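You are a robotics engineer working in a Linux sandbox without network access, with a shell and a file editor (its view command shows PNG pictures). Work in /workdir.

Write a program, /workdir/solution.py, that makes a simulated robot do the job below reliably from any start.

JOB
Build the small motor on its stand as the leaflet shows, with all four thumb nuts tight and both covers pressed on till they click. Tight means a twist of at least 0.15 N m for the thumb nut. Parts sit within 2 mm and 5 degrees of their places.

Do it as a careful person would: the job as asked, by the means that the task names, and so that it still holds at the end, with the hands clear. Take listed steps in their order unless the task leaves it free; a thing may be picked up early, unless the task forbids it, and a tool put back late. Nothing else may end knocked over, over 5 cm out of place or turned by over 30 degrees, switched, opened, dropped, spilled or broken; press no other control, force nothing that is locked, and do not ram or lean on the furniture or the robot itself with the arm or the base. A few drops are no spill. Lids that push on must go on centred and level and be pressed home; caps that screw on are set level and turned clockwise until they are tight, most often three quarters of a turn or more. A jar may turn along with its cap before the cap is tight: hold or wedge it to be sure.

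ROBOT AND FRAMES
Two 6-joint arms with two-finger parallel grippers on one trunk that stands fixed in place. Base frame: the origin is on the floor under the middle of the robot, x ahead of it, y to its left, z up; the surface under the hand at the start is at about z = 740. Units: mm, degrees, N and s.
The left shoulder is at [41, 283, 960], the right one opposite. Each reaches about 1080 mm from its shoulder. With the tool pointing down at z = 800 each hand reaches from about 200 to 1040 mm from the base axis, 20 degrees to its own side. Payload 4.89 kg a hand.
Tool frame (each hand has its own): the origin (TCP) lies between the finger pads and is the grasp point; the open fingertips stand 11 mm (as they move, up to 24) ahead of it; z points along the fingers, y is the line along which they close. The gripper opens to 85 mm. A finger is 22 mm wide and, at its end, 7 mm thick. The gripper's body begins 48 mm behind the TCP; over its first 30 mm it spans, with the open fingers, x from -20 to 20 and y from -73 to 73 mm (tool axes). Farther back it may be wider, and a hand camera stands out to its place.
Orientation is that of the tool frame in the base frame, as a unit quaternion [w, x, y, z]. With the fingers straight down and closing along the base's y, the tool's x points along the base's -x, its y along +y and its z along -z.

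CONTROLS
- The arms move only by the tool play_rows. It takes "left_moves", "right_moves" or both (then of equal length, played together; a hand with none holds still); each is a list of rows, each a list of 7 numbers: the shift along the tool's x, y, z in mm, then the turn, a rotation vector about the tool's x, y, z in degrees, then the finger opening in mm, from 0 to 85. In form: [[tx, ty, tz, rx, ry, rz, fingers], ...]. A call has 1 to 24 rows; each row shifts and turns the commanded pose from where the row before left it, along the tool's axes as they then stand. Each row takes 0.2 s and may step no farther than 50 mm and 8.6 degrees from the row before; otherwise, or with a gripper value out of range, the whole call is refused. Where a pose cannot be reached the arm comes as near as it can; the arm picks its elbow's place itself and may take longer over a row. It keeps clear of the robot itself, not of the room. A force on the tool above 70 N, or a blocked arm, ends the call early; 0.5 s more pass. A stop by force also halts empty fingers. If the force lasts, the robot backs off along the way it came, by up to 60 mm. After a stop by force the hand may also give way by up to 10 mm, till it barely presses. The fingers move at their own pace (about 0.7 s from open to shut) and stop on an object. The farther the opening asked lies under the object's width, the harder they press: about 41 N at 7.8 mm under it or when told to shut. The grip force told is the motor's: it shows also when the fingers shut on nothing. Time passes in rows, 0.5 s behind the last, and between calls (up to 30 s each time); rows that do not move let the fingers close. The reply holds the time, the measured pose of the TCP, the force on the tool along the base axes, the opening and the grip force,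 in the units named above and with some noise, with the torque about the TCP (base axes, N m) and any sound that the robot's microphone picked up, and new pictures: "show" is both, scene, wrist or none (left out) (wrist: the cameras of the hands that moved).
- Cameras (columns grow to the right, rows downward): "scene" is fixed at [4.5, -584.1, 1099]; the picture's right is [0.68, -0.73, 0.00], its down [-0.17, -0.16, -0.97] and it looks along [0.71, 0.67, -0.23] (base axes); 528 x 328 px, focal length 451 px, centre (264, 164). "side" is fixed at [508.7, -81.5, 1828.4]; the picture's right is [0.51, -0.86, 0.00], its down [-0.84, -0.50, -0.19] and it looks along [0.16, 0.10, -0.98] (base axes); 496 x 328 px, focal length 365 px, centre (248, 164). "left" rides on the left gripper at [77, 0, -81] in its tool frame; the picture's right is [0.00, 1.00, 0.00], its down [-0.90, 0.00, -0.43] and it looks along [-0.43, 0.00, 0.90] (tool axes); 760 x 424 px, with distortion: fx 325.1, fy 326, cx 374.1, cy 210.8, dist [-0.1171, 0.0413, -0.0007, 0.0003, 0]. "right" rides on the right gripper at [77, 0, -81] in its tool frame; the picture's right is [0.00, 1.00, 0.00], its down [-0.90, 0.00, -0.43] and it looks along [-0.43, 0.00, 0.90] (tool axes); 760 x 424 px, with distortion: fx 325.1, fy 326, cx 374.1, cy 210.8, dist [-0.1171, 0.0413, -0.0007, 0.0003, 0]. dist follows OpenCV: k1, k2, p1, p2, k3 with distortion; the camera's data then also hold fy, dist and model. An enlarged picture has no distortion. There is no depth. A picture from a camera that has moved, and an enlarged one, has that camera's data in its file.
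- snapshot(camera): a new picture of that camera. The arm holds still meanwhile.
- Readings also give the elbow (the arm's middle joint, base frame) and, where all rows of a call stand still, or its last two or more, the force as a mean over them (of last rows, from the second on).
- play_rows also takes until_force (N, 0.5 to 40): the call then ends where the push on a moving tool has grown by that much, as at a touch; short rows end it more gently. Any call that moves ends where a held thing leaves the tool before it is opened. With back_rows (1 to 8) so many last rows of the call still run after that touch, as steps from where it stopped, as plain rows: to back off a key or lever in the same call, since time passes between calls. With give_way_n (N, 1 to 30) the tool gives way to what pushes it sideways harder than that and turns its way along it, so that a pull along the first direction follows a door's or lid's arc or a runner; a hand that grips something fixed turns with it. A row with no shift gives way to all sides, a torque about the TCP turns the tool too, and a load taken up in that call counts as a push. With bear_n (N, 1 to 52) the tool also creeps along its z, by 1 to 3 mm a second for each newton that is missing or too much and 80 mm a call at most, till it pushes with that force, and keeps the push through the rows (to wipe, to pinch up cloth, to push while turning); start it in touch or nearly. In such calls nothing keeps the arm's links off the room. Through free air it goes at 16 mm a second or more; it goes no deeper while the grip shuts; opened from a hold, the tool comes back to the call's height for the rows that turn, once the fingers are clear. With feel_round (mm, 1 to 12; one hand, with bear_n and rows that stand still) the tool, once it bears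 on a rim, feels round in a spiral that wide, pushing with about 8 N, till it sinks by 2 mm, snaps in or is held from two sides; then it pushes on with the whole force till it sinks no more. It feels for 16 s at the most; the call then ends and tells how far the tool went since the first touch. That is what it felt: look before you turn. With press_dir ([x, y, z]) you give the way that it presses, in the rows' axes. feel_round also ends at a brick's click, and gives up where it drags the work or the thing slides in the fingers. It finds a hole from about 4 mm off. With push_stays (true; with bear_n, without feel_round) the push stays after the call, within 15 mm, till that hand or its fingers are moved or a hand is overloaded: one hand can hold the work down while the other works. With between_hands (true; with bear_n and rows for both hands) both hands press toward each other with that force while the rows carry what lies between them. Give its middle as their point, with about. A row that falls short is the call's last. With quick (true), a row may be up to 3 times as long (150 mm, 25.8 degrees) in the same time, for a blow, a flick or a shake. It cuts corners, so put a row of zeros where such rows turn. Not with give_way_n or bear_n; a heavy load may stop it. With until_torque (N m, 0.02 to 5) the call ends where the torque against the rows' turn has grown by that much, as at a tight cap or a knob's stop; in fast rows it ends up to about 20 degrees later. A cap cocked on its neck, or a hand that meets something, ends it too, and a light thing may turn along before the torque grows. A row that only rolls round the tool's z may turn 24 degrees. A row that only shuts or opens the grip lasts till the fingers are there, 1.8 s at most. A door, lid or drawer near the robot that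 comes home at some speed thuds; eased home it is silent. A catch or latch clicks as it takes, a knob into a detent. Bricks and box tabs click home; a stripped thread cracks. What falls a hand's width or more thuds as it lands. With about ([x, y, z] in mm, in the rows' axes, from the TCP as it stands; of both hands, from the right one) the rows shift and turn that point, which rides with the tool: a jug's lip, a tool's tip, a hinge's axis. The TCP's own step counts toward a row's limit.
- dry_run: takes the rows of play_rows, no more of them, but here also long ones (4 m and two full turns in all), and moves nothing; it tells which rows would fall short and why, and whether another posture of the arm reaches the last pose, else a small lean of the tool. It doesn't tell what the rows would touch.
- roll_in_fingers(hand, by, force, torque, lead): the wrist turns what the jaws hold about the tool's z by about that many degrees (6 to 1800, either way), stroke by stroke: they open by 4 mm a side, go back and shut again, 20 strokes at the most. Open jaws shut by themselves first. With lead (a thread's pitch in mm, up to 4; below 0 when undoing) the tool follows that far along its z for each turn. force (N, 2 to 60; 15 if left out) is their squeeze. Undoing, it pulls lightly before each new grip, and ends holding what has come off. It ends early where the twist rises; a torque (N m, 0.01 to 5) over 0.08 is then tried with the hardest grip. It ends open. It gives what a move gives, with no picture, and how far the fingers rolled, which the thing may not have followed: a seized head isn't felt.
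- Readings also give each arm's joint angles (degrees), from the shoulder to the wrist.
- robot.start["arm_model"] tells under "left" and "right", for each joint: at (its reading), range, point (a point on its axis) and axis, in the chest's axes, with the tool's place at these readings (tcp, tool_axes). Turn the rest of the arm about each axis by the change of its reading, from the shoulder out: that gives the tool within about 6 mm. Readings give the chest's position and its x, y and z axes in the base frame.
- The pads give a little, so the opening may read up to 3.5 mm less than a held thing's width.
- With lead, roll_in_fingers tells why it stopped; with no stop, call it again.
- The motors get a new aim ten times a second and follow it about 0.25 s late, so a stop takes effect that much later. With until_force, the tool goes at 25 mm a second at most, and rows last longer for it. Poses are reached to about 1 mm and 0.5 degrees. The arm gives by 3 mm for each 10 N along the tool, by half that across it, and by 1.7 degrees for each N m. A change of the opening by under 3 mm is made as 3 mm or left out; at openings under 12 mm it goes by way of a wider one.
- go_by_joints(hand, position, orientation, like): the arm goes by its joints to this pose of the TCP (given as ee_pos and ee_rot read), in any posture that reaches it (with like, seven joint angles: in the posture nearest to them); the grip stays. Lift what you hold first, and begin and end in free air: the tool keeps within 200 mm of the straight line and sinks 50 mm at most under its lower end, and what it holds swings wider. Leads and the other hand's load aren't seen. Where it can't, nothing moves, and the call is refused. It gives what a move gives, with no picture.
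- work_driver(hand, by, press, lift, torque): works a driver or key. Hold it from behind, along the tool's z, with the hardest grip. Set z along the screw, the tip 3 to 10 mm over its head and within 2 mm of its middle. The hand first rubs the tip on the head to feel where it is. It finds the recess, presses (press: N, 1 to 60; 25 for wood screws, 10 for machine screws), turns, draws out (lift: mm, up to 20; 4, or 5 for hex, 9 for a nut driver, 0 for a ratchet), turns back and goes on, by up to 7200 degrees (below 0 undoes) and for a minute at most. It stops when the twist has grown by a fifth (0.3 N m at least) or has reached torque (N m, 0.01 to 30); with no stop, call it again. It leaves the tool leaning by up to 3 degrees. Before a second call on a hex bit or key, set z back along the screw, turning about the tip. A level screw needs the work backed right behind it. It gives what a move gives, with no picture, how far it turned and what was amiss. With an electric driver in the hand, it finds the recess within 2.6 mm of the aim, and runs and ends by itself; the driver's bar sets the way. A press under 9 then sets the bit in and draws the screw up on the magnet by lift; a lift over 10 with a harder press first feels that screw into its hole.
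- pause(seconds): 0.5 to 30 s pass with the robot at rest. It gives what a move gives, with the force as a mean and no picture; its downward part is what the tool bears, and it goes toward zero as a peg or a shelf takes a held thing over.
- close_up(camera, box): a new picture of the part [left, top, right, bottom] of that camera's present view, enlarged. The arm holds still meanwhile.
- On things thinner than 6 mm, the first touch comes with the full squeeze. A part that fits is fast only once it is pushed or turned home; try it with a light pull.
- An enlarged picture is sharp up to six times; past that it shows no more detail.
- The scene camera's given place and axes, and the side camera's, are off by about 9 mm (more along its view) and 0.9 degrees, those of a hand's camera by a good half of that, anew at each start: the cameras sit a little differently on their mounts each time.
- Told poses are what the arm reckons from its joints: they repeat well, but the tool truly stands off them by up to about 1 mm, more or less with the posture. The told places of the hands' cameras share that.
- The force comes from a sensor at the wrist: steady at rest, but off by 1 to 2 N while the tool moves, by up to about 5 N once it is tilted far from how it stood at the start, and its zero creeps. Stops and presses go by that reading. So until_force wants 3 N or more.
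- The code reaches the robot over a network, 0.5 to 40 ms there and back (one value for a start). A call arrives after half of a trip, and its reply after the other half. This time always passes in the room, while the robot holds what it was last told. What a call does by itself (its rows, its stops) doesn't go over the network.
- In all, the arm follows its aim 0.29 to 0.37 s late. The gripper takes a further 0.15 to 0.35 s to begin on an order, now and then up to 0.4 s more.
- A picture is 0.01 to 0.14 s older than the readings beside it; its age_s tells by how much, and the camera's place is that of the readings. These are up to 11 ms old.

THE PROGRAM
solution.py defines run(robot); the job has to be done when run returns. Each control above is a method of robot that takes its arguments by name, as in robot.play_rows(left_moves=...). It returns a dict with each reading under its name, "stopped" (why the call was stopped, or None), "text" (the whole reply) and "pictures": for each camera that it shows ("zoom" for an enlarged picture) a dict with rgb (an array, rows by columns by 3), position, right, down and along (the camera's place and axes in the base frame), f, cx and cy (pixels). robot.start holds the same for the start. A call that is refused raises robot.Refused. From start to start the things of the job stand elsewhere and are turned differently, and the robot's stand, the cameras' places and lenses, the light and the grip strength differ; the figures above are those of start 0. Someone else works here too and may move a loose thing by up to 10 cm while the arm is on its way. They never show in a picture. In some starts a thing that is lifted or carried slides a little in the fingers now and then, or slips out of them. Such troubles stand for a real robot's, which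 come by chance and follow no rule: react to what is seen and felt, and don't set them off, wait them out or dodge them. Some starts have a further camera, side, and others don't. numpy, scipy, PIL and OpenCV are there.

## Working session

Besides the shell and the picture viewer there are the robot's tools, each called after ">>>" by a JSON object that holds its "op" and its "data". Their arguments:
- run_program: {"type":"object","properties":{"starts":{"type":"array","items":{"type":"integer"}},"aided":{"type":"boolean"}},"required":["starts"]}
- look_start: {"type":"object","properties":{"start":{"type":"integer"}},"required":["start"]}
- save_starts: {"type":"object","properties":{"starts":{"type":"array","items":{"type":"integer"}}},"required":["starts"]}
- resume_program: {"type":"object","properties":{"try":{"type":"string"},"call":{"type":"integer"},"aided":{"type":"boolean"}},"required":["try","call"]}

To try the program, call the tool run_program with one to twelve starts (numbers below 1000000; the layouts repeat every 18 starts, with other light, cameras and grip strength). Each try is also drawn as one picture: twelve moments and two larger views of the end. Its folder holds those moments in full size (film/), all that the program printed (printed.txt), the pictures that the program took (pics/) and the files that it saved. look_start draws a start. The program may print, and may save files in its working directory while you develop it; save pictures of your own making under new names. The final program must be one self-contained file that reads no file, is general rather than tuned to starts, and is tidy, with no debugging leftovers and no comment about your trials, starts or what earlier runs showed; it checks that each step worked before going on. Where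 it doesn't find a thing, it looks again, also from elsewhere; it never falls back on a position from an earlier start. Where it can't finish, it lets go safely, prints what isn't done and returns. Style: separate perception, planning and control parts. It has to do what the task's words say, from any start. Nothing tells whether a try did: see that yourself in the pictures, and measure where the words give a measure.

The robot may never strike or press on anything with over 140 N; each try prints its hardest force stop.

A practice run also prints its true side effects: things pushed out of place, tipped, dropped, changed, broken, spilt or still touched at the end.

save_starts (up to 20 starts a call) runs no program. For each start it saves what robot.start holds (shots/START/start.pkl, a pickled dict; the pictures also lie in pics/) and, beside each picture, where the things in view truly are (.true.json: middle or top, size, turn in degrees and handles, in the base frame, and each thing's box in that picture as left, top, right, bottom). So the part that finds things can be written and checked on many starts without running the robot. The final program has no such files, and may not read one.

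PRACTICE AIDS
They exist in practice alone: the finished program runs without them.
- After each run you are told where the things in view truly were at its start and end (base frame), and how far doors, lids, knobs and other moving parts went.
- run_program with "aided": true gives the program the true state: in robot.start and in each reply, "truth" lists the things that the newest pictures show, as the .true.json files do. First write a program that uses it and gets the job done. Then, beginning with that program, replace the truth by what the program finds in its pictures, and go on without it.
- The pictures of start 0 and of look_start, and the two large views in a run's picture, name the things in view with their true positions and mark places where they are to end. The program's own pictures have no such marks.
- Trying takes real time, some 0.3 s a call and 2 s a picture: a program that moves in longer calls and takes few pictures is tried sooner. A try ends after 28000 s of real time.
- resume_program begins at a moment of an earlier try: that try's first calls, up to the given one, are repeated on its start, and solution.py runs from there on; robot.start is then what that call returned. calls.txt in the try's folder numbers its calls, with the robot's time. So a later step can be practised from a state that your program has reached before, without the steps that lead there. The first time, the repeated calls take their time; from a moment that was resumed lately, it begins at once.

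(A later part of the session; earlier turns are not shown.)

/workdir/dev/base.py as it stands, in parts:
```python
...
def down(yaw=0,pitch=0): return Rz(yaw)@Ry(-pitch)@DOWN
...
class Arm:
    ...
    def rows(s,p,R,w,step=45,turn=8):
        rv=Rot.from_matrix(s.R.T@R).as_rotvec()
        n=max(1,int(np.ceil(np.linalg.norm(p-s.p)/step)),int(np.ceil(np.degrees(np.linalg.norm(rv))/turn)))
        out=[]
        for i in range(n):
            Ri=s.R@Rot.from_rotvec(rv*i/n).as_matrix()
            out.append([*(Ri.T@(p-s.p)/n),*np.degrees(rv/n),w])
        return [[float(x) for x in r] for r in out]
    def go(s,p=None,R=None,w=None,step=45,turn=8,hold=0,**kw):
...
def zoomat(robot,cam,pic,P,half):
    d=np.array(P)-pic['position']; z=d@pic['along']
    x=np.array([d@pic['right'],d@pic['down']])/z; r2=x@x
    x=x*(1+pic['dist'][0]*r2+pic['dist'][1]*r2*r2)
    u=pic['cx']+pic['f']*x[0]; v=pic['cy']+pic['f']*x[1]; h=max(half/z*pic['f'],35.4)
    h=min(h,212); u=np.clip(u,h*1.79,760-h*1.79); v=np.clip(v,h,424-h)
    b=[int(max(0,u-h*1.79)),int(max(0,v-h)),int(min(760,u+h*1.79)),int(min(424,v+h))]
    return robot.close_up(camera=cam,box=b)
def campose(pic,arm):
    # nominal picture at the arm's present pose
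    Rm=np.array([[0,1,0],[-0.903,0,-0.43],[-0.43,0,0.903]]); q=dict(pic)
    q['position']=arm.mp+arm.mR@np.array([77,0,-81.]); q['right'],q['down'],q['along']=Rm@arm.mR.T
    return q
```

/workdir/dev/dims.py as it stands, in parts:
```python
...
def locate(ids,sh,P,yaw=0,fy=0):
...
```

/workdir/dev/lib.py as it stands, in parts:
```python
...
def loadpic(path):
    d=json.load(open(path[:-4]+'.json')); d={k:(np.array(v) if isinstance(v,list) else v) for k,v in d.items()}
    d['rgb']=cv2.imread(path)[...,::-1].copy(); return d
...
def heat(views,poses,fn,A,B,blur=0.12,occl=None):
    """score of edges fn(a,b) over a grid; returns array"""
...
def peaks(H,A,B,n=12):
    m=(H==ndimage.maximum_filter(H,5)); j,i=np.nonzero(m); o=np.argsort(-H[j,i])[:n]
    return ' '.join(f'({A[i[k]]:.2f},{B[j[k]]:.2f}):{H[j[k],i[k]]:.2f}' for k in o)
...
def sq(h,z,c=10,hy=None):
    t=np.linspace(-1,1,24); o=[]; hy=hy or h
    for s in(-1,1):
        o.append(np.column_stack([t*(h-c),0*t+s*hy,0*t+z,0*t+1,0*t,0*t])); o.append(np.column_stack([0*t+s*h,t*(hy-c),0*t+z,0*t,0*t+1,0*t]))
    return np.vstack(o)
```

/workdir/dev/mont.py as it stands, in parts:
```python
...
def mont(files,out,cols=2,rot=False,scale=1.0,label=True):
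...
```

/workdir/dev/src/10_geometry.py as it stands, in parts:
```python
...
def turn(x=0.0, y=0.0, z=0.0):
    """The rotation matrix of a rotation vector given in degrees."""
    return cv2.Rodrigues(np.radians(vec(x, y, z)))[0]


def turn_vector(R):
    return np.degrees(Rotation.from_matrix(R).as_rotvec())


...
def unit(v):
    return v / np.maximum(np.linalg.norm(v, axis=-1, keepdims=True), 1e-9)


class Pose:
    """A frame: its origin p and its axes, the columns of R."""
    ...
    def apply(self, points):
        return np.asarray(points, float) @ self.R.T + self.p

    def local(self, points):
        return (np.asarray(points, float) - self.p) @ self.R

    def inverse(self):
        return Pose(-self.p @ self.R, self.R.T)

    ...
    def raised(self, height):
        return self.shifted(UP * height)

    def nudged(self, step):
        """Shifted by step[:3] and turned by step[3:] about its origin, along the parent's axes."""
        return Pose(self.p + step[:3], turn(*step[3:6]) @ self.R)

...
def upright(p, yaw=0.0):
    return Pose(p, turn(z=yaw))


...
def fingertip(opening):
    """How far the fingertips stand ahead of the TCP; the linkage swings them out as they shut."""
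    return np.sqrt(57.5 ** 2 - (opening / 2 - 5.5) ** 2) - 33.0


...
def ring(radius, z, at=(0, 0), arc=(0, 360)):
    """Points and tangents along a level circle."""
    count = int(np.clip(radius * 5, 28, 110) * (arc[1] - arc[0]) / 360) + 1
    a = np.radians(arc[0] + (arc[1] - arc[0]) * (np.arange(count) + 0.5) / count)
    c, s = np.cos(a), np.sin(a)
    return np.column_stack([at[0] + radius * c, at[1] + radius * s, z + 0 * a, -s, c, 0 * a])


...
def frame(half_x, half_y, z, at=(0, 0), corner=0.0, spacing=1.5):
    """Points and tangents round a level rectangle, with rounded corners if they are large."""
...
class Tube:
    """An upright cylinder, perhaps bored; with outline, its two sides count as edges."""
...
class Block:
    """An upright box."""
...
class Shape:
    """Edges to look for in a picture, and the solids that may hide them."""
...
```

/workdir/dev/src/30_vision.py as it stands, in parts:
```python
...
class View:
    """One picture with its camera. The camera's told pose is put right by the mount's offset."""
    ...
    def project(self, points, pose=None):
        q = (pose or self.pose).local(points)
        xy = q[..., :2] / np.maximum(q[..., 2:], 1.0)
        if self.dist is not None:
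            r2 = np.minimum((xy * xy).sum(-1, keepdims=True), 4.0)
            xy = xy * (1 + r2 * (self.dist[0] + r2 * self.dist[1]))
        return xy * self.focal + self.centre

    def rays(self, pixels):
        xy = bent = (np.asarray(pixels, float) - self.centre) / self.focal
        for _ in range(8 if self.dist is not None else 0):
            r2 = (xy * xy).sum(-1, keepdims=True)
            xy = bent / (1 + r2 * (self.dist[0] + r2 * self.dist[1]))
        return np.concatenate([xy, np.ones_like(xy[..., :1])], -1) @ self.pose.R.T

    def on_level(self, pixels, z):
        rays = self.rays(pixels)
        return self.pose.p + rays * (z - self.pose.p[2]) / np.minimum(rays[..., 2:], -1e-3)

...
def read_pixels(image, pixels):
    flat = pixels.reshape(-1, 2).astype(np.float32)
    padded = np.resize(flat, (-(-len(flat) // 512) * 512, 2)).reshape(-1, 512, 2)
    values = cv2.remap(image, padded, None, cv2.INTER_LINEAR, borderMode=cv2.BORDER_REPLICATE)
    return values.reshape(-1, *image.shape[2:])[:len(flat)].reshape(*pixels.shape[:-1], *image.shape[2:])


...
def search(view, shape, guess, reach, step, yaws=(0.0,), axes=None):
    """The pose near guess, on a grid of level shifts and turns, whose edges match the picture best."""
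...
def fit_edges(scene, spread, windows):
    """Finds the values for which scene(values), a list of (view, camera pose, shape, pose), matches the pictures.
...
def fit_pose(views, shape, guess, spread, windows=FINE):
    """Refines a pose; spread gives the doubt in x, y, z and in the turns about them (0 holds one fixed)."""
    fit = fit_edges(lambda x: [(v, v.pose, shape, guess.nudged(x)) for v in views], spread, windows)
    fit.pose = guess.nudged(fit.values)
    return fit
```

```bash
cd /workdir; cut -c1-330 runs/005_start0/printed.txt | head -22; python3 - <<'E'
import pickle,sys,cv2,numpy as np
sys.path.insert(0,'/workdir/dev')
from mont import mont
log=pickle.load(open('/workdir/runs/005_start0/log.pkl','rb'))
mont([r['pictures']['zoom']['rgb'][...,::-1].copy() for w,r in log[::2]],'/workdir/v/m.png',2)
E
```

```text
0 left cmd [600. 450. 950.] ee-cmd [-0.2  0.1 -0.1] cam-ee [0.85 0.42 0.66] tool [-0.85  0.42 -0.66] rot ee-cmd [-0.11  0.11  0.11] cam-ee [ 0.1  -0.09 -0.08] [-0.4 -0.3  0.5] [ 0.04 -0.05  0.  ]
90 left cmd [600. 450. 950.] ee-cmd [-0.2  0.  -0.1] cam-ee [0.89 0.4  0.5 ] tool [-0.4  -0.89 -0.5 ] rot ee-cmd [-0.08  0.24 -0.16] cam-ee [ 0.08 -0.13 -0.03] [-0.4 -0.3 -0.7] [ 0.06 -0.05  0.  ]
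-90 left cmd [600. 450. 950.] ee-cmd [ 0.  -0.4 -0.2] cam-ee [0.67 0.18 0.52] tool [ 0.17  0.67 -0.52] rot ee-cmd [-0.16  0.16  0.16] cam-ee [ 0.07 -0.03 -0.05] [-0.1 -0.6  0.5] [0.1  0.   0.01]
far left cmd [850. 100. 950.] ee-cmd [-0.6 -1.   0.4] cam-ee [0.63 0.32 0.43] tool [-0.63  0.32 -0.42] rot ee-cmd [ 0.   -0.11 -0.11] cam-ee [ 0.04 -0.05 -0.06] [-0.4 -0.3 -0.1] [ 0.06 -0.05  0.  ]
far left cmd [880. -35. 950.] ee-cmd [-1.  -1.1  0.5] cam-ee [0.38 0.2  0.29] tool [-0.36  0.32 -0.17] rot ee-cmd [-0.05  0.24 -0.02] cam-ee [ 0.15 -0.02 -0.07] [-0.4  0.6 -0.4] [-0.08 -0.06  0.  ]
low left cmd [560. 450. 800.] ee-cmd [ 0.4 -0.4 -0.2] cam-ee [0.93 0.42 0.53] tool [-0.93  0.43 -0.53] rot ee-cmd [-0.11  0.   -0.46] cam-ee [ 0.13 -0.03  0.02] [0.  0.4 0. ] [-0.04  0.    0.01]
step 0.1 [0. 0. 0.] [-0.1  0.   0. ]
step 0.1 [0. 0. 0.] [0.1 0.  0. ]
step 0.2 [0.8 0.7 0.1] [0.8 0.7 0.1]
step 0.3 [ 0.1 -0.1  1. ] [ 0.1 -0.1  1.1]
step -0.3 [ 0.   0.3 -0.9] [ 0.   0.3 -0.9]
step -0.1 [0. 0. 0.] [0. 0. 0.]
step 1 [0.5 0.4 0.9] [0.5 0.4 0.9]
step -1 [-0.8 -0.8 -1.1] [-1.3 -1.3 -1.1]
85 85.3
40 40.0
10 9.9
STOP stopped in row 8 (left hand): the force on the tool changed by as much as was asked; the commanded pose now lies on the row's line, as far along as the tool got
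t: 49.1; left_ee_pos: [520.5, 450.0, 763.5]; left_ee_rot: [0.0, 0.004, 1.0, -0.001]; left_ft_force: [-0.5, 0.2, 0.5]; left_wrist_torque: [-0.05, -0.09, 0.03]; left_width: 0.0; left_grasp_force: 33.0; left_joint angles: [-20.6, 22.2, 0.0, 130.3, 152.5, 89.9, -21.0]; left_elbow: [213.0, 470.1, 1353.0]; right_ee_pos: [553.2, -285.6
[520.5 450.  763.5] [-0.9  0.2  0.3]
[520.3 449.7 768.2] [-0.6 -0.5 -0.3]
STOP stopped in row 5 (left hand): the force on the tool changed by as much as was asked; the commanded pose now lies on the row's line, as far along as the tool got
```

View /workdir/v/m.png

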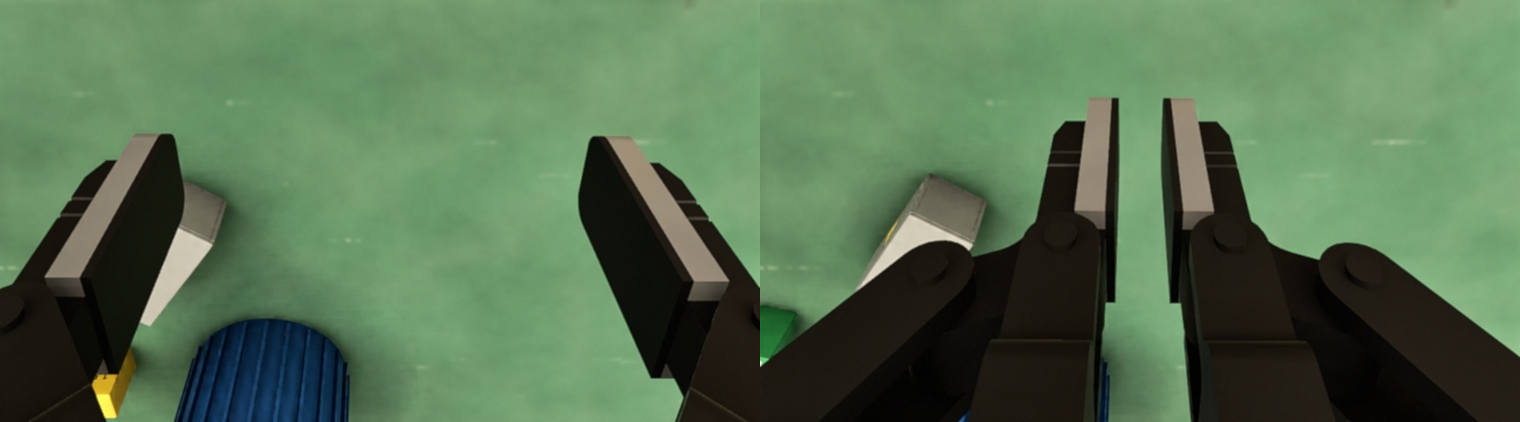

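```bash
cd /workdir; cat dev/base.py > solution.py; cat >> solution.py <<'E'
def run(robot):
    np.set_printoptions(precision=2,suppress=True,linewidth=170)
    L=Arm(robot,'left'); log=[]
    def rec(tag): log.append((tag,L.p.copy(),L.mp.copy(),np.array(L.last['left_joint angles']),Rot.from_matrix(L.mR@L.R.T).as_rotvec(degrees=True),L.last['t']))
    L.go([750,100,930],down(0),hold=3); rec('s')
    for i in range(4): L.go(); rec('hold')
    for ax in range(3):
        for d in [.15]*16+[-.15]*16:
            L.go(L.p+np.eye(3)[ax]*d); rec('xyz'[ax])
    P=L.p.copy()
    for i in range(12):
        d=np.random.randn(3)*6; L.go(P+d); L.go(P); rec('ret')
    for i in range(6):
        L.go(P+[0,0,10]); L.go(P,step=1); rec('slow')
    pickle.dump(log,open('log.pkl','wb'))
E
```

```text
(no output)
```

>>> {"op": "run_program", "data": {"starts": [0]}}

```text
start 0: the program ran to its end; ended at 124 s after 137 calls; force stops 0; side effects: none; picture: runs/006_start0/film.png
truly, at the start (base frame, mm): ball bearing middle [567.0, -41.0, 745.0], turned 26.0 degrees; finned stator middle [737.0, 394.0, 772.0], turned -17.0 degrees; motor rotor middle [570.0, 223.0, 806.0], turned -127.0 degrees; ball bearing middle [582.0, 116.0, 745.0], turned -163.0 degrees; rear end shield middle [839.0, -100.0, 751.0], turned -90.0 degrees; spacer sleeve middle [808.0, -314.0, 746.0], turned 121.0 degrees; spacer sleeve middle [862.0, 113.0, 746.0], turned -128.0 degrees; spacer sleeve middle [885.0, 56.0, 746.0], turned 59.0 degrees; spacer sleeve middle [533.0, 57.0, 746.0], turned 161.0 degrees; encoder wheel middle [682.0, -260.0, 747.0], turned -139.0 degrees; run capacitor middle [727.0, 309.0, 753.0], turned -89.0 degrees; terminal block middle [700.0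, 269.0, 752.0], turned -19.0 degrees; thumb nut middle [644.0, -133.0, 745.0], turned 153.0 degrees; thumb nut middle [644.0, -86.0, 745.0], turned 78.0 degrees; thumb nut middle [630.0, -176.0, 745.0], turned -109.0 degrees; thumb nut middle [731.0, -155.0, 745.0], turned -176.0 degrees
truly, at the end (base frame, mm): ball bearing middle [567.0, -41.0, 745.0], turned 26.0 degrees; finned stator middle [737.0, 394.0, 772.0], turned -17.0 degrees; motor rotor middle [570.0, 223.0, 806.0], turned -127.0 degrees; ball bearing middle [582.0, 116.0, 745.0], turned -163.0 degrees; rear end shield middle [839.0, -100.0, 751.0], turned -90.0 degrees; spacer sleeve middle [808.0, -314.0, 746.0], turned 121.0 degrees; spacer sleeve middle [862.0, 113.0, 746.0], turned -128.0 degrees; spacer sleeve middle [885.0, 56.0, 746.0], turned 59.0 degrees; spacer sleeve middle [533.0, 57.0, 746.0], turned 161.0 degrees; encoder wheel middle [682.0, -260.0, 747.0], turned -139.0 degrees; run capacitor middle [727.0, 309.0, 753.0], turned -89.0 degrees; terminal block middle [700.0, 269.0, 752.0], turned -19.0 degrees; thumb nut middle [644.0, -133.0, 745.0], turned 153.0 degrees; thumb nut middle [644.0, -86.0, 745.0], turned 78.0 degrees; thumb nut middle [630.0, -176.0, 745.0], turned -109.0 degrees; thumb nut middle [731.0, -155.0, 745.0], turned -176.0 degrees
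```

```bash
cd /workdir; python3 - <<'E'
import pickle,numpy as np,glob
np.set_printoptions(precision=2,suppress=True,linewidth=170)
log=pickle.load(open(sorted(glob.glob('runs/*/log.pkl'))[-1],'rb'))
last=None
for tag,c,m,j,r,t in log:
    k=(tag,tuple(j))
    if k!=last or tag in('ret','slow'): print(tag,c-[750,100,930],m-[750,100,930],j[[0,1,3,4,5,6]])
    last=k
E
```

```text
s [0. 0. 0.] [-0.8 -0.4  0.3] [ 14.8  40.   66.7 106.7  89.9  14.8]
hold [0. 0. 0.] [-0.8 -0.4  0.4] [ 14.8  40.   66.7 106.7  89.9  14.8]
x [0.15 0.   0.  ] [-0.8 -0.4  0.4] [ 14.8  40.   66.7 106.7  89.9  14.8]
x [0.75 0.   0.  ] [ 0.7 -0.6  0.2] [ 14.7  40.2  66.4 106.5  89.9  14.8]
x [0.3 0.  0. ] [-0.7 -0.5  0.5] [ 14.8  40.   66.7 106.7  89.9  14.8]
y [0.   0.15 0.  ] [-0.7 -0.5  0.5] [ 14.8  40.   66.7 106.7  89.9  14.8]
y [0.   0.45 0.  ] [-0.3  0.1  0.3] [ 14.7  40.1  66.7 106.6  89.9  14.8]
y [0.  0.9 0. ] [-0.6  0.7  0.3] [ 14.7  39.9  66.9 106.7  89.9  14.7]
y [0.  1.5 0. ] [0.  1.4 0.2] [ 14.6  40.   66.8 106.7  89.9  14.7]
y [0.   1.95 0.  ] [-0.7  2.1  0.5] [ 14.6  39.8  67.  106.8  89.9  14.6]
y [0.  1.5 0. ] [-0.1  1.4  0.5] [ 14.6  40.   66.8 106.7  89.9  14.7]
y [0.   1.05 0.  ] [-1.   0.8  0.2] [ 14.7  39.9  66.9 106.7  89.9  14.8]
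y [0.   0.45 0.  ] [ 0.  -0.1  0.3] [ 14.7  40.1  66.7 106.6  89.9  14.8]
z [0.   0.   0.15] [0.  0.  0.3] [ 14.7  40.1  66.7 106.6  89.9  14.8]
z [0.  0.  1.2] [-0.6 -0.5  0.9] [ 14.8  40.   66.7 106.6  89.9  14.8]
z [0.   0.   1.35] [-0.9 -0.7  1.2] [ 14.8  40.   66.7 106.5  89.9  14.9]
z [0.   0.   0.75] [-0.8 -0.7  0.4] [ 14.8  40.   66.8 106.7  89.9  14.9]
ret [0. 0. 0.] [-0.6 -0.1 -0.2] [ 14.7  40.1  66.7 106.6  89.9  14.8]
ret [0. 0. 0.] [-0.8 -0.4  0.4] [ 14.8  40.   66.8 106.6  90.   14.8]
ret [0. 0. 0.] [-1.1 -0.4  0.3] [ 14.8  40.   66.8 106.6  90.   14.9]
ret [0. 0. 0.] [-0.8 -0.6  0.4] [ 14.8  40.   66.8 106.7  90.   14.9]
ret [0. 0. 0.] [-0.7 -0.6 -0.5] [ 14.8  40.   66.8 106.7  90.   14.9]
ret [0. 0. 0.] [-0.7 -0.5  0.7] [ 14.7  40.   66.7 106.6  89.9  14.8]
ret [0. 0. 0.] [-0.6 -0.2 -0.1] [ 14.7  40.   66.8 106.8  89.9  14.8]
ret [0. 0. 0.] [-0.7 -0.1  0.1] [ 14.8  40.   66.8 106.7  90.   14.8]
ret [0. 0. 0.] [-0.7 -0.2 -0.4] [ 14.7  40.   66.8 106.8  90.   14.8]
ret [0. 0. 0.] [ 0.  -0.9 -0.1] [ 14.8  40.1  66.6 106.7  89.9  14.9]
ret [0. 0. 0.] [-0.4 -0.7 -0.1] [ 14.8  40.1  66.6 106.7  89.9  14.9]
ret [0. 0. 0.] [-0.8 -0.3  0.6] [ 14.8  40.   66.8 106.6  90.   14.8]
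slow [0. 0. 0.] [-0.5 -1.   0. ] [ 14.8  40.1  66.6 106.7  89.9  14.9]
slow [0. 0. 0.] [-0.2 -0.6  0.7] [ 14.8  40.1  66.6 106.6  89.9  14.8]
slow [0. 0. 0.] [-0.6 -0.5 -0.1] [ 14.8  40.1  66.7 106.7  89.9  14.9]
slow [0. 0. 0.] [-0.6 -1.  -0.2] [ 14.8  40.1  66.7 106.7  89.9  14.9]
slow [0. 0. 0.] [-0.5 -0.8 -0.1] [ 14.8  40.1  66.7 106.7  89.9  14.9]
slow [0. 0. 0.] [-0.3 -0.5  0.5] [ 14.7  40.1  66.6 106.6  89.9  14.8]
```

```bash
cd /workdir
cat dev/base.py > solution.py; cat >> solution.py <<'E'
def run(robot):
    L=Arm(robot,'left'); Rr=Arm(robot,'right'); log=[]
    S=np.array([700,50,785.]) if abs(robot.start['left_ee_pos'][0]-538.8)<3 else np.array([750,50,785.])
    def shot(a,tag,P,half):
        r=zoomat(robot,a.side,campose(robot.start['pictures'][a.side],a),P,half); log.append((tag,a.side,a.width,r['pictures']['zoom']))
    L.go([550,480,1000]); Rr.go([550,-480,1000])
    for a,s in((L,1),(Rr,-1)):
        a.go([600,s*480,950])
        for w in (85,45,12):
            a.go(w=w,hold=4); log.append(('finger',a.side,a.width,robot.close_up(camera=a.side,box=[180,200,580,424])['pictures']['zoom']))
        a.go(w=85)
        for z,yaw,lean in [(940,-100,0),(940,0,0),(940,100,0),(1020,50,0),(1020,-50,0),(950,0,25),(950,0,-15),(950,-s*70,25)]:
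            R=down(yaw,lean); a.go(S-R[:,2]*(z-785),R,hold=2); shot(a,'stand',S+[0,0,30],80)
        a.go([600,s*200,1020],down(0)); 
        for k,(yaw,lean) in enumerate([(0,0),(0,35)]):
            pass
        a.go([550,s*480,1000],down(0))
    pickle.dump((S,log),open('log.pkl','wb'))
E
```

```text
(no output)
```

>>> {"op": "run_program", "data": {"starts": [10,3]}}

```text
start 10: the program ran to its end; ended at 82 s after 54 calls; force stops 0; side effects: none; picture: runs/007_start10/film.png
truly, at the start (base frame, mm): ball bearing middle [762.0, 310.0, 745.0], turned -147.0 degrees; finned stator middle [785.0, 464.0, 772.0], turned 0.0 degrees; motor rotor middle [668.0, 211.0, 806.0], turned -114.0 degrees; ball bearing middle [538.0, 87.0, 745.0], turned 91.0 degrees; rear end shield middle [870.0, -288.0, 751.0], turned -106.0 degrees; spacer sleeve middle [599.0, 178.0, 746.0], turned 72.0 degrees; spacer sleeve middle [525.0, -341.0, 746.0], turned -48.0 degrees; spacer sleeve middle [559.0, -139.0, 746.0], turned -82.0 degrees; spacer sleeve middle [643.0, -151.0, 746.0], turned -43.0 degrees; encoder wheel middle [727.0, -128.0, 747.0], turned -109.0 degrees; run capacitor middle [647.0, 354.0, 753.0], turned -33.0 degrees; terminal block middle [495.0, 132.0, 752.0], turned 43.0 degrees; thumb nut middle [580.0, -94.0, 745.0], turned 51.0 degrees; thumb nut middle [819.0, 131.0, 745.0], turned -119.0 degrees; thumb nut middle [655.0, -240.0, 745.0], turned 28.0 degrees; thumb nut middle [648.0, -101.0, 745.0], turned -140.0 degrees
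truly, at the end (base frame, mm): ball bearing middle [762.0, 310.0, 745.0], turned -147.0 degrees; finned stator middle [785.0, 464.0, 772.0], turned 0.0 degrees; motor rotor middle [668.0, 211.0, 806.0], turned -114.0 degrees; ball bearing middle [538.0, 87.0, 745.0], turned 91.0 degrees; rear end shield middle [870.0, -288.0, 751.0], turned -106.0 degrees; spacer sleeve middle [599.0, 178.0, 746.0], turned 72.0 degrees; spacer sleeve middle [525.0, -341.0, 746.0], turned -48.0 degrees; spacer sleeve middle [559.0, -139.0, 746.0], turned -82.0 degrees; spacer sleeve middle [643.0, -151.0, 746.0], turned -43.0 degrees; encoder wheel middle [727.0, -128.0, 747.0], turned -109.0 degrees; run capacitor middle [647.0, 354.0, 753.0], turned -33.0 degrees; terminal block middle [495.0, 132.0, 752.0], turned 43.0 degrees; thumb nut middle [580.0, -94.0, 745.0], turned 51.0 degrees; thumb nut middle [819.0, 131.0, 745.0], turned -119.0 degrees; thumb nut middle [655.0, -240.0, 745.0], turned 28.0 degrees; thumb nut middle [648.0, -101.0, 745.0], turned -140.0 degrees

start 3: the program ran to its end; ended at 83 s after 54 calls; force stops 0; side effects: none; picture: runs/007_start3/film.png
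truly, at the start (base frame, mm): ball bearing middle [851.0, 176.0, 745.0], turned -174.0 degrees; finned stator middle [713.0, 445.0, 772.0], turned -70.0 degrees; motor rotor middle [630.0, 157.0, 806.0], turned -119.0 degrees; ball bearing middle [567.0, 67.0, 745.0], turned 165.0 degrees; rear end shield middle [810.0, -204.0, 751.0], turned -23.0 degrees; spacer sleeve middle [732.0, -117.0, 746.0], turned 101.0 degrees; spacer sleeve middle [598.0, -40.0, 746.0], turned -38.0 degrees; spacer sleeve middle [681.0, 157.0, 746.0], turned -95.0 degrees; spacer sleeve middle [577.0, -221.0, 746.0], turned 154.0 degrees; encoder wheel middle [777.0, -79.0, 747.0], turned 147.0 degrees; run capacitor middle [582.0, -96.0, 753.0], turned -137.0 degrees; terminal block middle [595.0, 383.0, 752.0], turned 130.0 degrees; thumb nut middle [716.0, 199.0, 745.0], turned -74.0 degrees; thumb nut middle [736.0, -380.0, 745.0], turned 125.0 degrees; thumb nut middle [692.0, -117.0, 745.0], turned -50.0 degrees; thumb nut middle [735.0, -296.0, 745.0], turned -61.0 degrees
truly, at the end (base frame, mm): ball bearing middle [851.0, 176.0, 745.0], turned -174.0 degrees; finned stator middle [713.0, 445.0, 772.0], turned -70.0 degrees; motor rotor middle [630.0, 157.0, 806.0], turned -119.0 degrees; ball bearing middle [567.0, 67.0, 745.0], turned 165.0 degrees; rear end shield middle [810.0, -204.0, 751.0], turned -23.0 degrees; spacer sleeve middle [732.0, -117.0, 746.0], turned 101.0 degrees; spacer sleeve middle [598.0, -40.0, 746.0], turned -38.0 degrees; spacer sleeve middle [681.0, 157.0, 746.0], turned -95.0 degrees; spacer sleeve middle [577.0, -221.0, 746.0], turned 154.0 degrees; encoder wheel middle [777.0, -79.0, 747.0], turned 147.0 degrees; run capacitor middle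 [582.0, -96.0, 753.0], turned -137.0 degrees; terminal block middle [595.0, 383.0, 752.0], turned 130.0 degrees; thumb nut middle [716.0, 199.0, 745.0], turned -74.0 degrees; thumb nut middle [736.0, -380.0, 745.0], turned 125.0 degrees; thumb nut middle [692.0, -117.0, 745.0], turned -50.0 degrees; thumb nut middle [735.0, -296.0, 745.0], turned -61.0 degrees
```

```bash
cd /workdir/dev; cat > cal2.py <<'E'
from lib import *
SH=Shape([frame(44,44,0,corner=8,spacing=2),ring(7.1,0),ring(17.05,7.5),ring(19.9,7.4),ring(35.4,2.5)]+[ring(1.6,95.8,(a,b)) for a in(-35,35) for b in(-35,35)],
  [Block(44,44,-8,0,corner=8),Tube(20,0,7.5,16.5)]+[Tube(2.5,0,94,at=(a,b),outline=True) for a in(-35,35) for b in(-35,35)])
out=[]
for st in (10,3):
    S,log=pickle.load(open(f'/workdir/runs/007_start{st}/log.pkl','rb'))
    for side in('left','right'):
        VS=[View(p) for t,s,w,p in log if s==side and t=='stand']
        ps=[search(v,SH,upright(S),14,2)[0] for v in VS]
        ps=[fit_pose([v],SH,p,[3,3,5,0,0,2],(3,2,1.2,.8)).pose for v,p in zip(VS,ps)]
        from scipy.optimize import least_squares
        loc=[v.told.local(p.p) for v,p in zip(VS,ps)]
        r=least_squares(lambda x:np.concatenate([v.told.apply(l+x[:3])-x[3:] for v,l in zip(VS,loc)]+[x[:3]*.1]),[0,0,0,*S])
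        m0=Pose(r.x[:3]); s0=upright(r.x[3:])
        f=fit_edges(lambda x:[(v,v.told@m0.nudged(x[:6]),SH,s0.nudged(x[6:])) for v in VS],[4,4,4,1,1,1,3,3,3,0,0,1],(3,2,1.2,.8,.5,.5))
        m=m0.nudged(f.values[:6]); s=s0.nudged(f.values[6:]); print(st,side,round(f.support,2),m.p,turn_vector(m.R),s.p,round(s.yaw,2))
        print('  ',' '.join(str(fit_pose([v],SH,s,[1,1,1,0,0,.5]).values[:3]) for v in VS))
        out.append((m,[(w,View(p,m)) for t,s_,w,p in log if s_==side and t=='finger']))
MOUNT=Pose((77,0,-81),turn(y=-25.5)@turn(z=90))
for m,fs in out:
    vs=[v for w,v in fs]
    def pose(v,w,s):  # finger frame: origin at inner face, tip
        T=v.told@MOUNT.inverse(); return T@Pose((0,s*w/2,fingertip(w)),np.diag([1,s,1.]))
    V=[v for w,v in fs for s in(1,-1)]; P=[pose(v,w,s) for w,v in fs for s in(1,-1)]
    t=np.linspace(-32,-8,30); A=np.arange(-2,10,.05);B=np.arange(8,14,.1)
    print('long (y,x)',peaks(heat(V,P,lambda a,b:np.column_stack([0*t+b,0*t+a,t,0*t,0*t,0*t+1]),A,B),A,B,4))
    t=np.linspace(2,6,10); A=np.arange(-42,4,.05);B=[11.]
    H=heat(V,P,lambda a,b:np.column_stack([0*t+b,t,0*t+a,0*t,0*t+1,0*t]),A,B); print('cross (z at x=11)',peaks(H,A,B,4))
pickle.dump(out,open('fingers.pkl','wb'))
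E
python3 cal2.py
```

```text
10 left 0.8 [-0.22  4.19 -1.12] [-0.28 -0.26  0.29] [699.87  49.19 783.12] -0.16
   [-0.07  0.14 -0.06] [ 0.08 -0.06 -0.03] [-0.12 -0.12 -0.04] [ 0.05  0.03 -0.06] [-0.11 -0.03  0.29] [ 0.4   0.09 -0.28] [ 0.04 -0.01  0.19] [ 0.13 -0.08 -0.14]
10 right 0.85 [1.73 3.78 6.22] [-0.21 -0.73  0.14] [699.84  49.54 784.8 ] -0.1
   [-0.01 -0.05  0.1 ] [ 0.02 -0.07 -0.07] [ 0.09 -0.01  0.06] [-0.06  0.05  0.26] [-0.02  0.04  0.18] [ 0.57  0.25 -0.4 ] [-0.07 -0.05  0.23] [-0.02 -0.12 -0.1 ]
3 left 0.75 [-1.59 -3.58  5.62] [-0.19 -0.43 -0.44] [751.48  50.38 784.07] 0.15
   [ 0.01  0.07 -0.42] [ 0.06 -0.22  0.2 ] [-0.09  0.05 -0.06] [-0.05 -0.04  0.41] [ 0.06 -0.02  0.37] [ 0.06 -0.05 -0.17] [-0.04  0.11  0.13] [ 0.04 -0.11 -0.15]
3 right 0.81 [0.96 3.76 3.03] [-0.2  -0.63 -0.04] [750.43  49.76 785.65] -0.17
   [-0.01 -0.33 -0.17] [-0.04 -0.    0.16] [0.05 0.05 0.15] [ 0.17 -0.05  0.46] [-0.03  0.2   0.21] [ 0.08  0.03 -0.39] [-0.19 -0.05  0.11] [-0.03 -0.03 -0.04]
long (y,x) (1.50,11.30):0.87 (6.80,11.10):0.81 (-0.15,13.80):0.58 (-0.45,13.90):0.57
cross (z at x=11) (-35.95,11.00):0.79 (-1.95,11.00):0.51 (-37.30,11.00):0.41 (-39.60,11.00):0.31
long (y,x) (1.65,11.00):0.92 (6.80,10.90):0.89 (-0.60,13.90):0.64 (0.05,11.10):0.58
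cross (z at x=11) (-36.00,11.00):0.81 (-1.95,11.00):0.65 (-37.75,11.00):0.45 (-39.15,11.00):0.40
long (y,x) (1.50,10.60):0.90 (6.90,10.40):0.87 (0.10,13.20):0.63 (-0.90,13.90):0.63
cross (z at x=11) (-36.85,11.00):0.78 (-2.60,11.00):0.67 (-38.35,11.00):0.47 (-39.20,11.00):0.45
long (y,x) (1.60,10.90):0.75 (6.75,10.90):0.73 (0.60,12.30):0.65 (-0.45,13.80):0.63
cross (z at x=11) (-36.60,11.00):0.81 (-2.60,11.00):0.64 (-38.00,11.00):0.44 (-38.40,11.00):0.44
```

```bash
cd /workdir/dev; cat > dims2.py <<'E'
from dims import *
m2=Pose(m.p+vec(0,2.2*.43,-2.2*.9),m.R)
for i,(_,side,r) in enumerate(log):
    if side=='left': V[i].pose=V[i].told@m2
s=s.raised(2.2); ar=np.arange
print('lid'); vs,p=locate([17,18],Shape([frame(29,14,25.7)]),(638,355,740),-35,3)
t=np.linspace(-10,20,30); A=ar(-17,17,.1);B=ar(22,28,.2)
print(peaks(heat(vs,[p]*2,lambda a,z:np.column_stack([t,0*t+a,0*t+z,0*t+1,0*t,0*t]),A,B),A,B,4))
vs=[V[18],V[13],V[14],View(loadpic('/workdir/runs/003_start0/pics/021_left.png'),m2)]
t=np.linspace(-10,10,30); A=ar(-33,33,.1)
print(peaks(heat(vs,[p]*4,lambda a,z:np.column_stack([0*t+a,t,0*t+z,0*t,0*t+1,0*t]),A,B),A,B,4))
def rect(v,p,U,W,A,B): 
    X,Y=np.meshgrid(A,B); return read_pixels(v.rgb,v.project(p.apply(X[...,None]*U+Y[...,None]*W)))[...,::-1].copy()
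def grid(im,k,step):
    for x in range(0,im.shape[1],int(k*step)): im[:8,x]=255; im[-8:,x]=255
    for y in range(0,im.shape[0],int(k*step)): im[y,:8]=255; im[y,::10]=255
    return im
a=grid(rect(V[14],p@Pose((0,-14,0)),vec(1,0,0),UP,ar(-30,30,.2),ar(30,-5,-.2)),5,5)
b=grid(rect(V[14],upright((569.8,223.1,740)),vec(0,-1,0),UP,ar(-25,25,.25),ar(140,-10,-.25)),4,10)
print('post'); vs,p=locate([10,11],Shape([ring(15,44),ring(6.5,43)]),(850,290,740))
vs.append(View(loadpic('/workdir/runs/003_start0/pics/026_zoom.png'),m2))
A=ar(5,18,.1);B=ar(38,56,.2); print(peaks(heat(vs,[p]*3,circ,A,B),A,B,4))
A=ar(20,32,.2);B=ar(-4,12,.2); print(peaks(heat(vs,[p]*3,lambda a,z:sq(a,z,3),A,B),A,B,2))
A=ar(19,27,.1);B=ar(32,40,.2)
v=V[33]; p,_=search(v,Shape([ring(23,35.5)],[Tube(23,0,36,outline=True)]),upright((559,-229.5,741.7)),5,.7); print('cover',p.p,peaks(heat([v],[p],circ,A,B),A,B,3))
# leaflet corners from two right-hand views
v1=View(loadpic('/workdir/runs/002_start0/pics/003_right.png')); 
bl,br=v1.on_level([(579,69),(164,46)],742); print('leaflet foot',bl,br,np.linalg.norm(bl-br))
n=unit(np.cross(br-bl,UP)); r=v1.rays((171,347)); e=unit(br-bl); t=((br-v1.pose.p)@e)/(r@e); print('top',v1.pose.p+t*r-br)
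im=np.zeros((600,900,3),'u1'); im[:a.shape[0],:a.shape[1]]=a; im[:,300:500]=b
c=grid(rect(V[9],s@Pose((0,0,8.8)),vec(0,-1,0),vec(1,0,0),ar(-35,35,.2),ar(-45,-95,-.2)),5,5); c=np.clip(c*2.,0,255).astype('u1'); im[:c.shape[0],520:520+c.shape[1]]=c
v=View(loadpic('/workdir/runs/003_start0/pics/020_zoom.png'),m2)
c=grid(rect(v,s@Pose((0,28.5,0)),vec(1,0,0),UP,ar(-25,-95,-.2),ar(15,-50,-.2)),5,5); c=np.clip(c*2.,0,255).astype('u1'); im[270:270+c.shape[0],520:520+c.shape[1]]=c
cv2.imwrite('/workdir/v/m.png',im)
E
python3 dims2.py
```

```text
lid
  at [638.53 354.89 739.33] -34.9 0.63
(14.10,25.60):0.90 (-14.50,26.00):0.84 (15.50,22.00):0.57 (-15.20,22.00):0.54
(28.90,25.80):0.89 (-30.70,25.80):0.60 (-29.90,22.20):0.42 (32.50,22.00):0.41
post
  at [846.12 290.53 744.36] 0.0 0.0
(8.70,38.00):0.17 (16.40,39.00):0.17 (16.70,39.20):0.17 (10.00,39.00):0.17
(30.20,-0.80):0.37 (31.00,1.80):0.30
cover [ 559.  -230.9  741.7] (21.80,32.00):0.13 (23.10,35.40):0.12 (23.80,32.40):0.11
leaflet foot [973.33 219.45 742.  ] [ 944.52 -208.18  742.  ] 428.60284887255136
top [154.99 -10.44 269.37]
```

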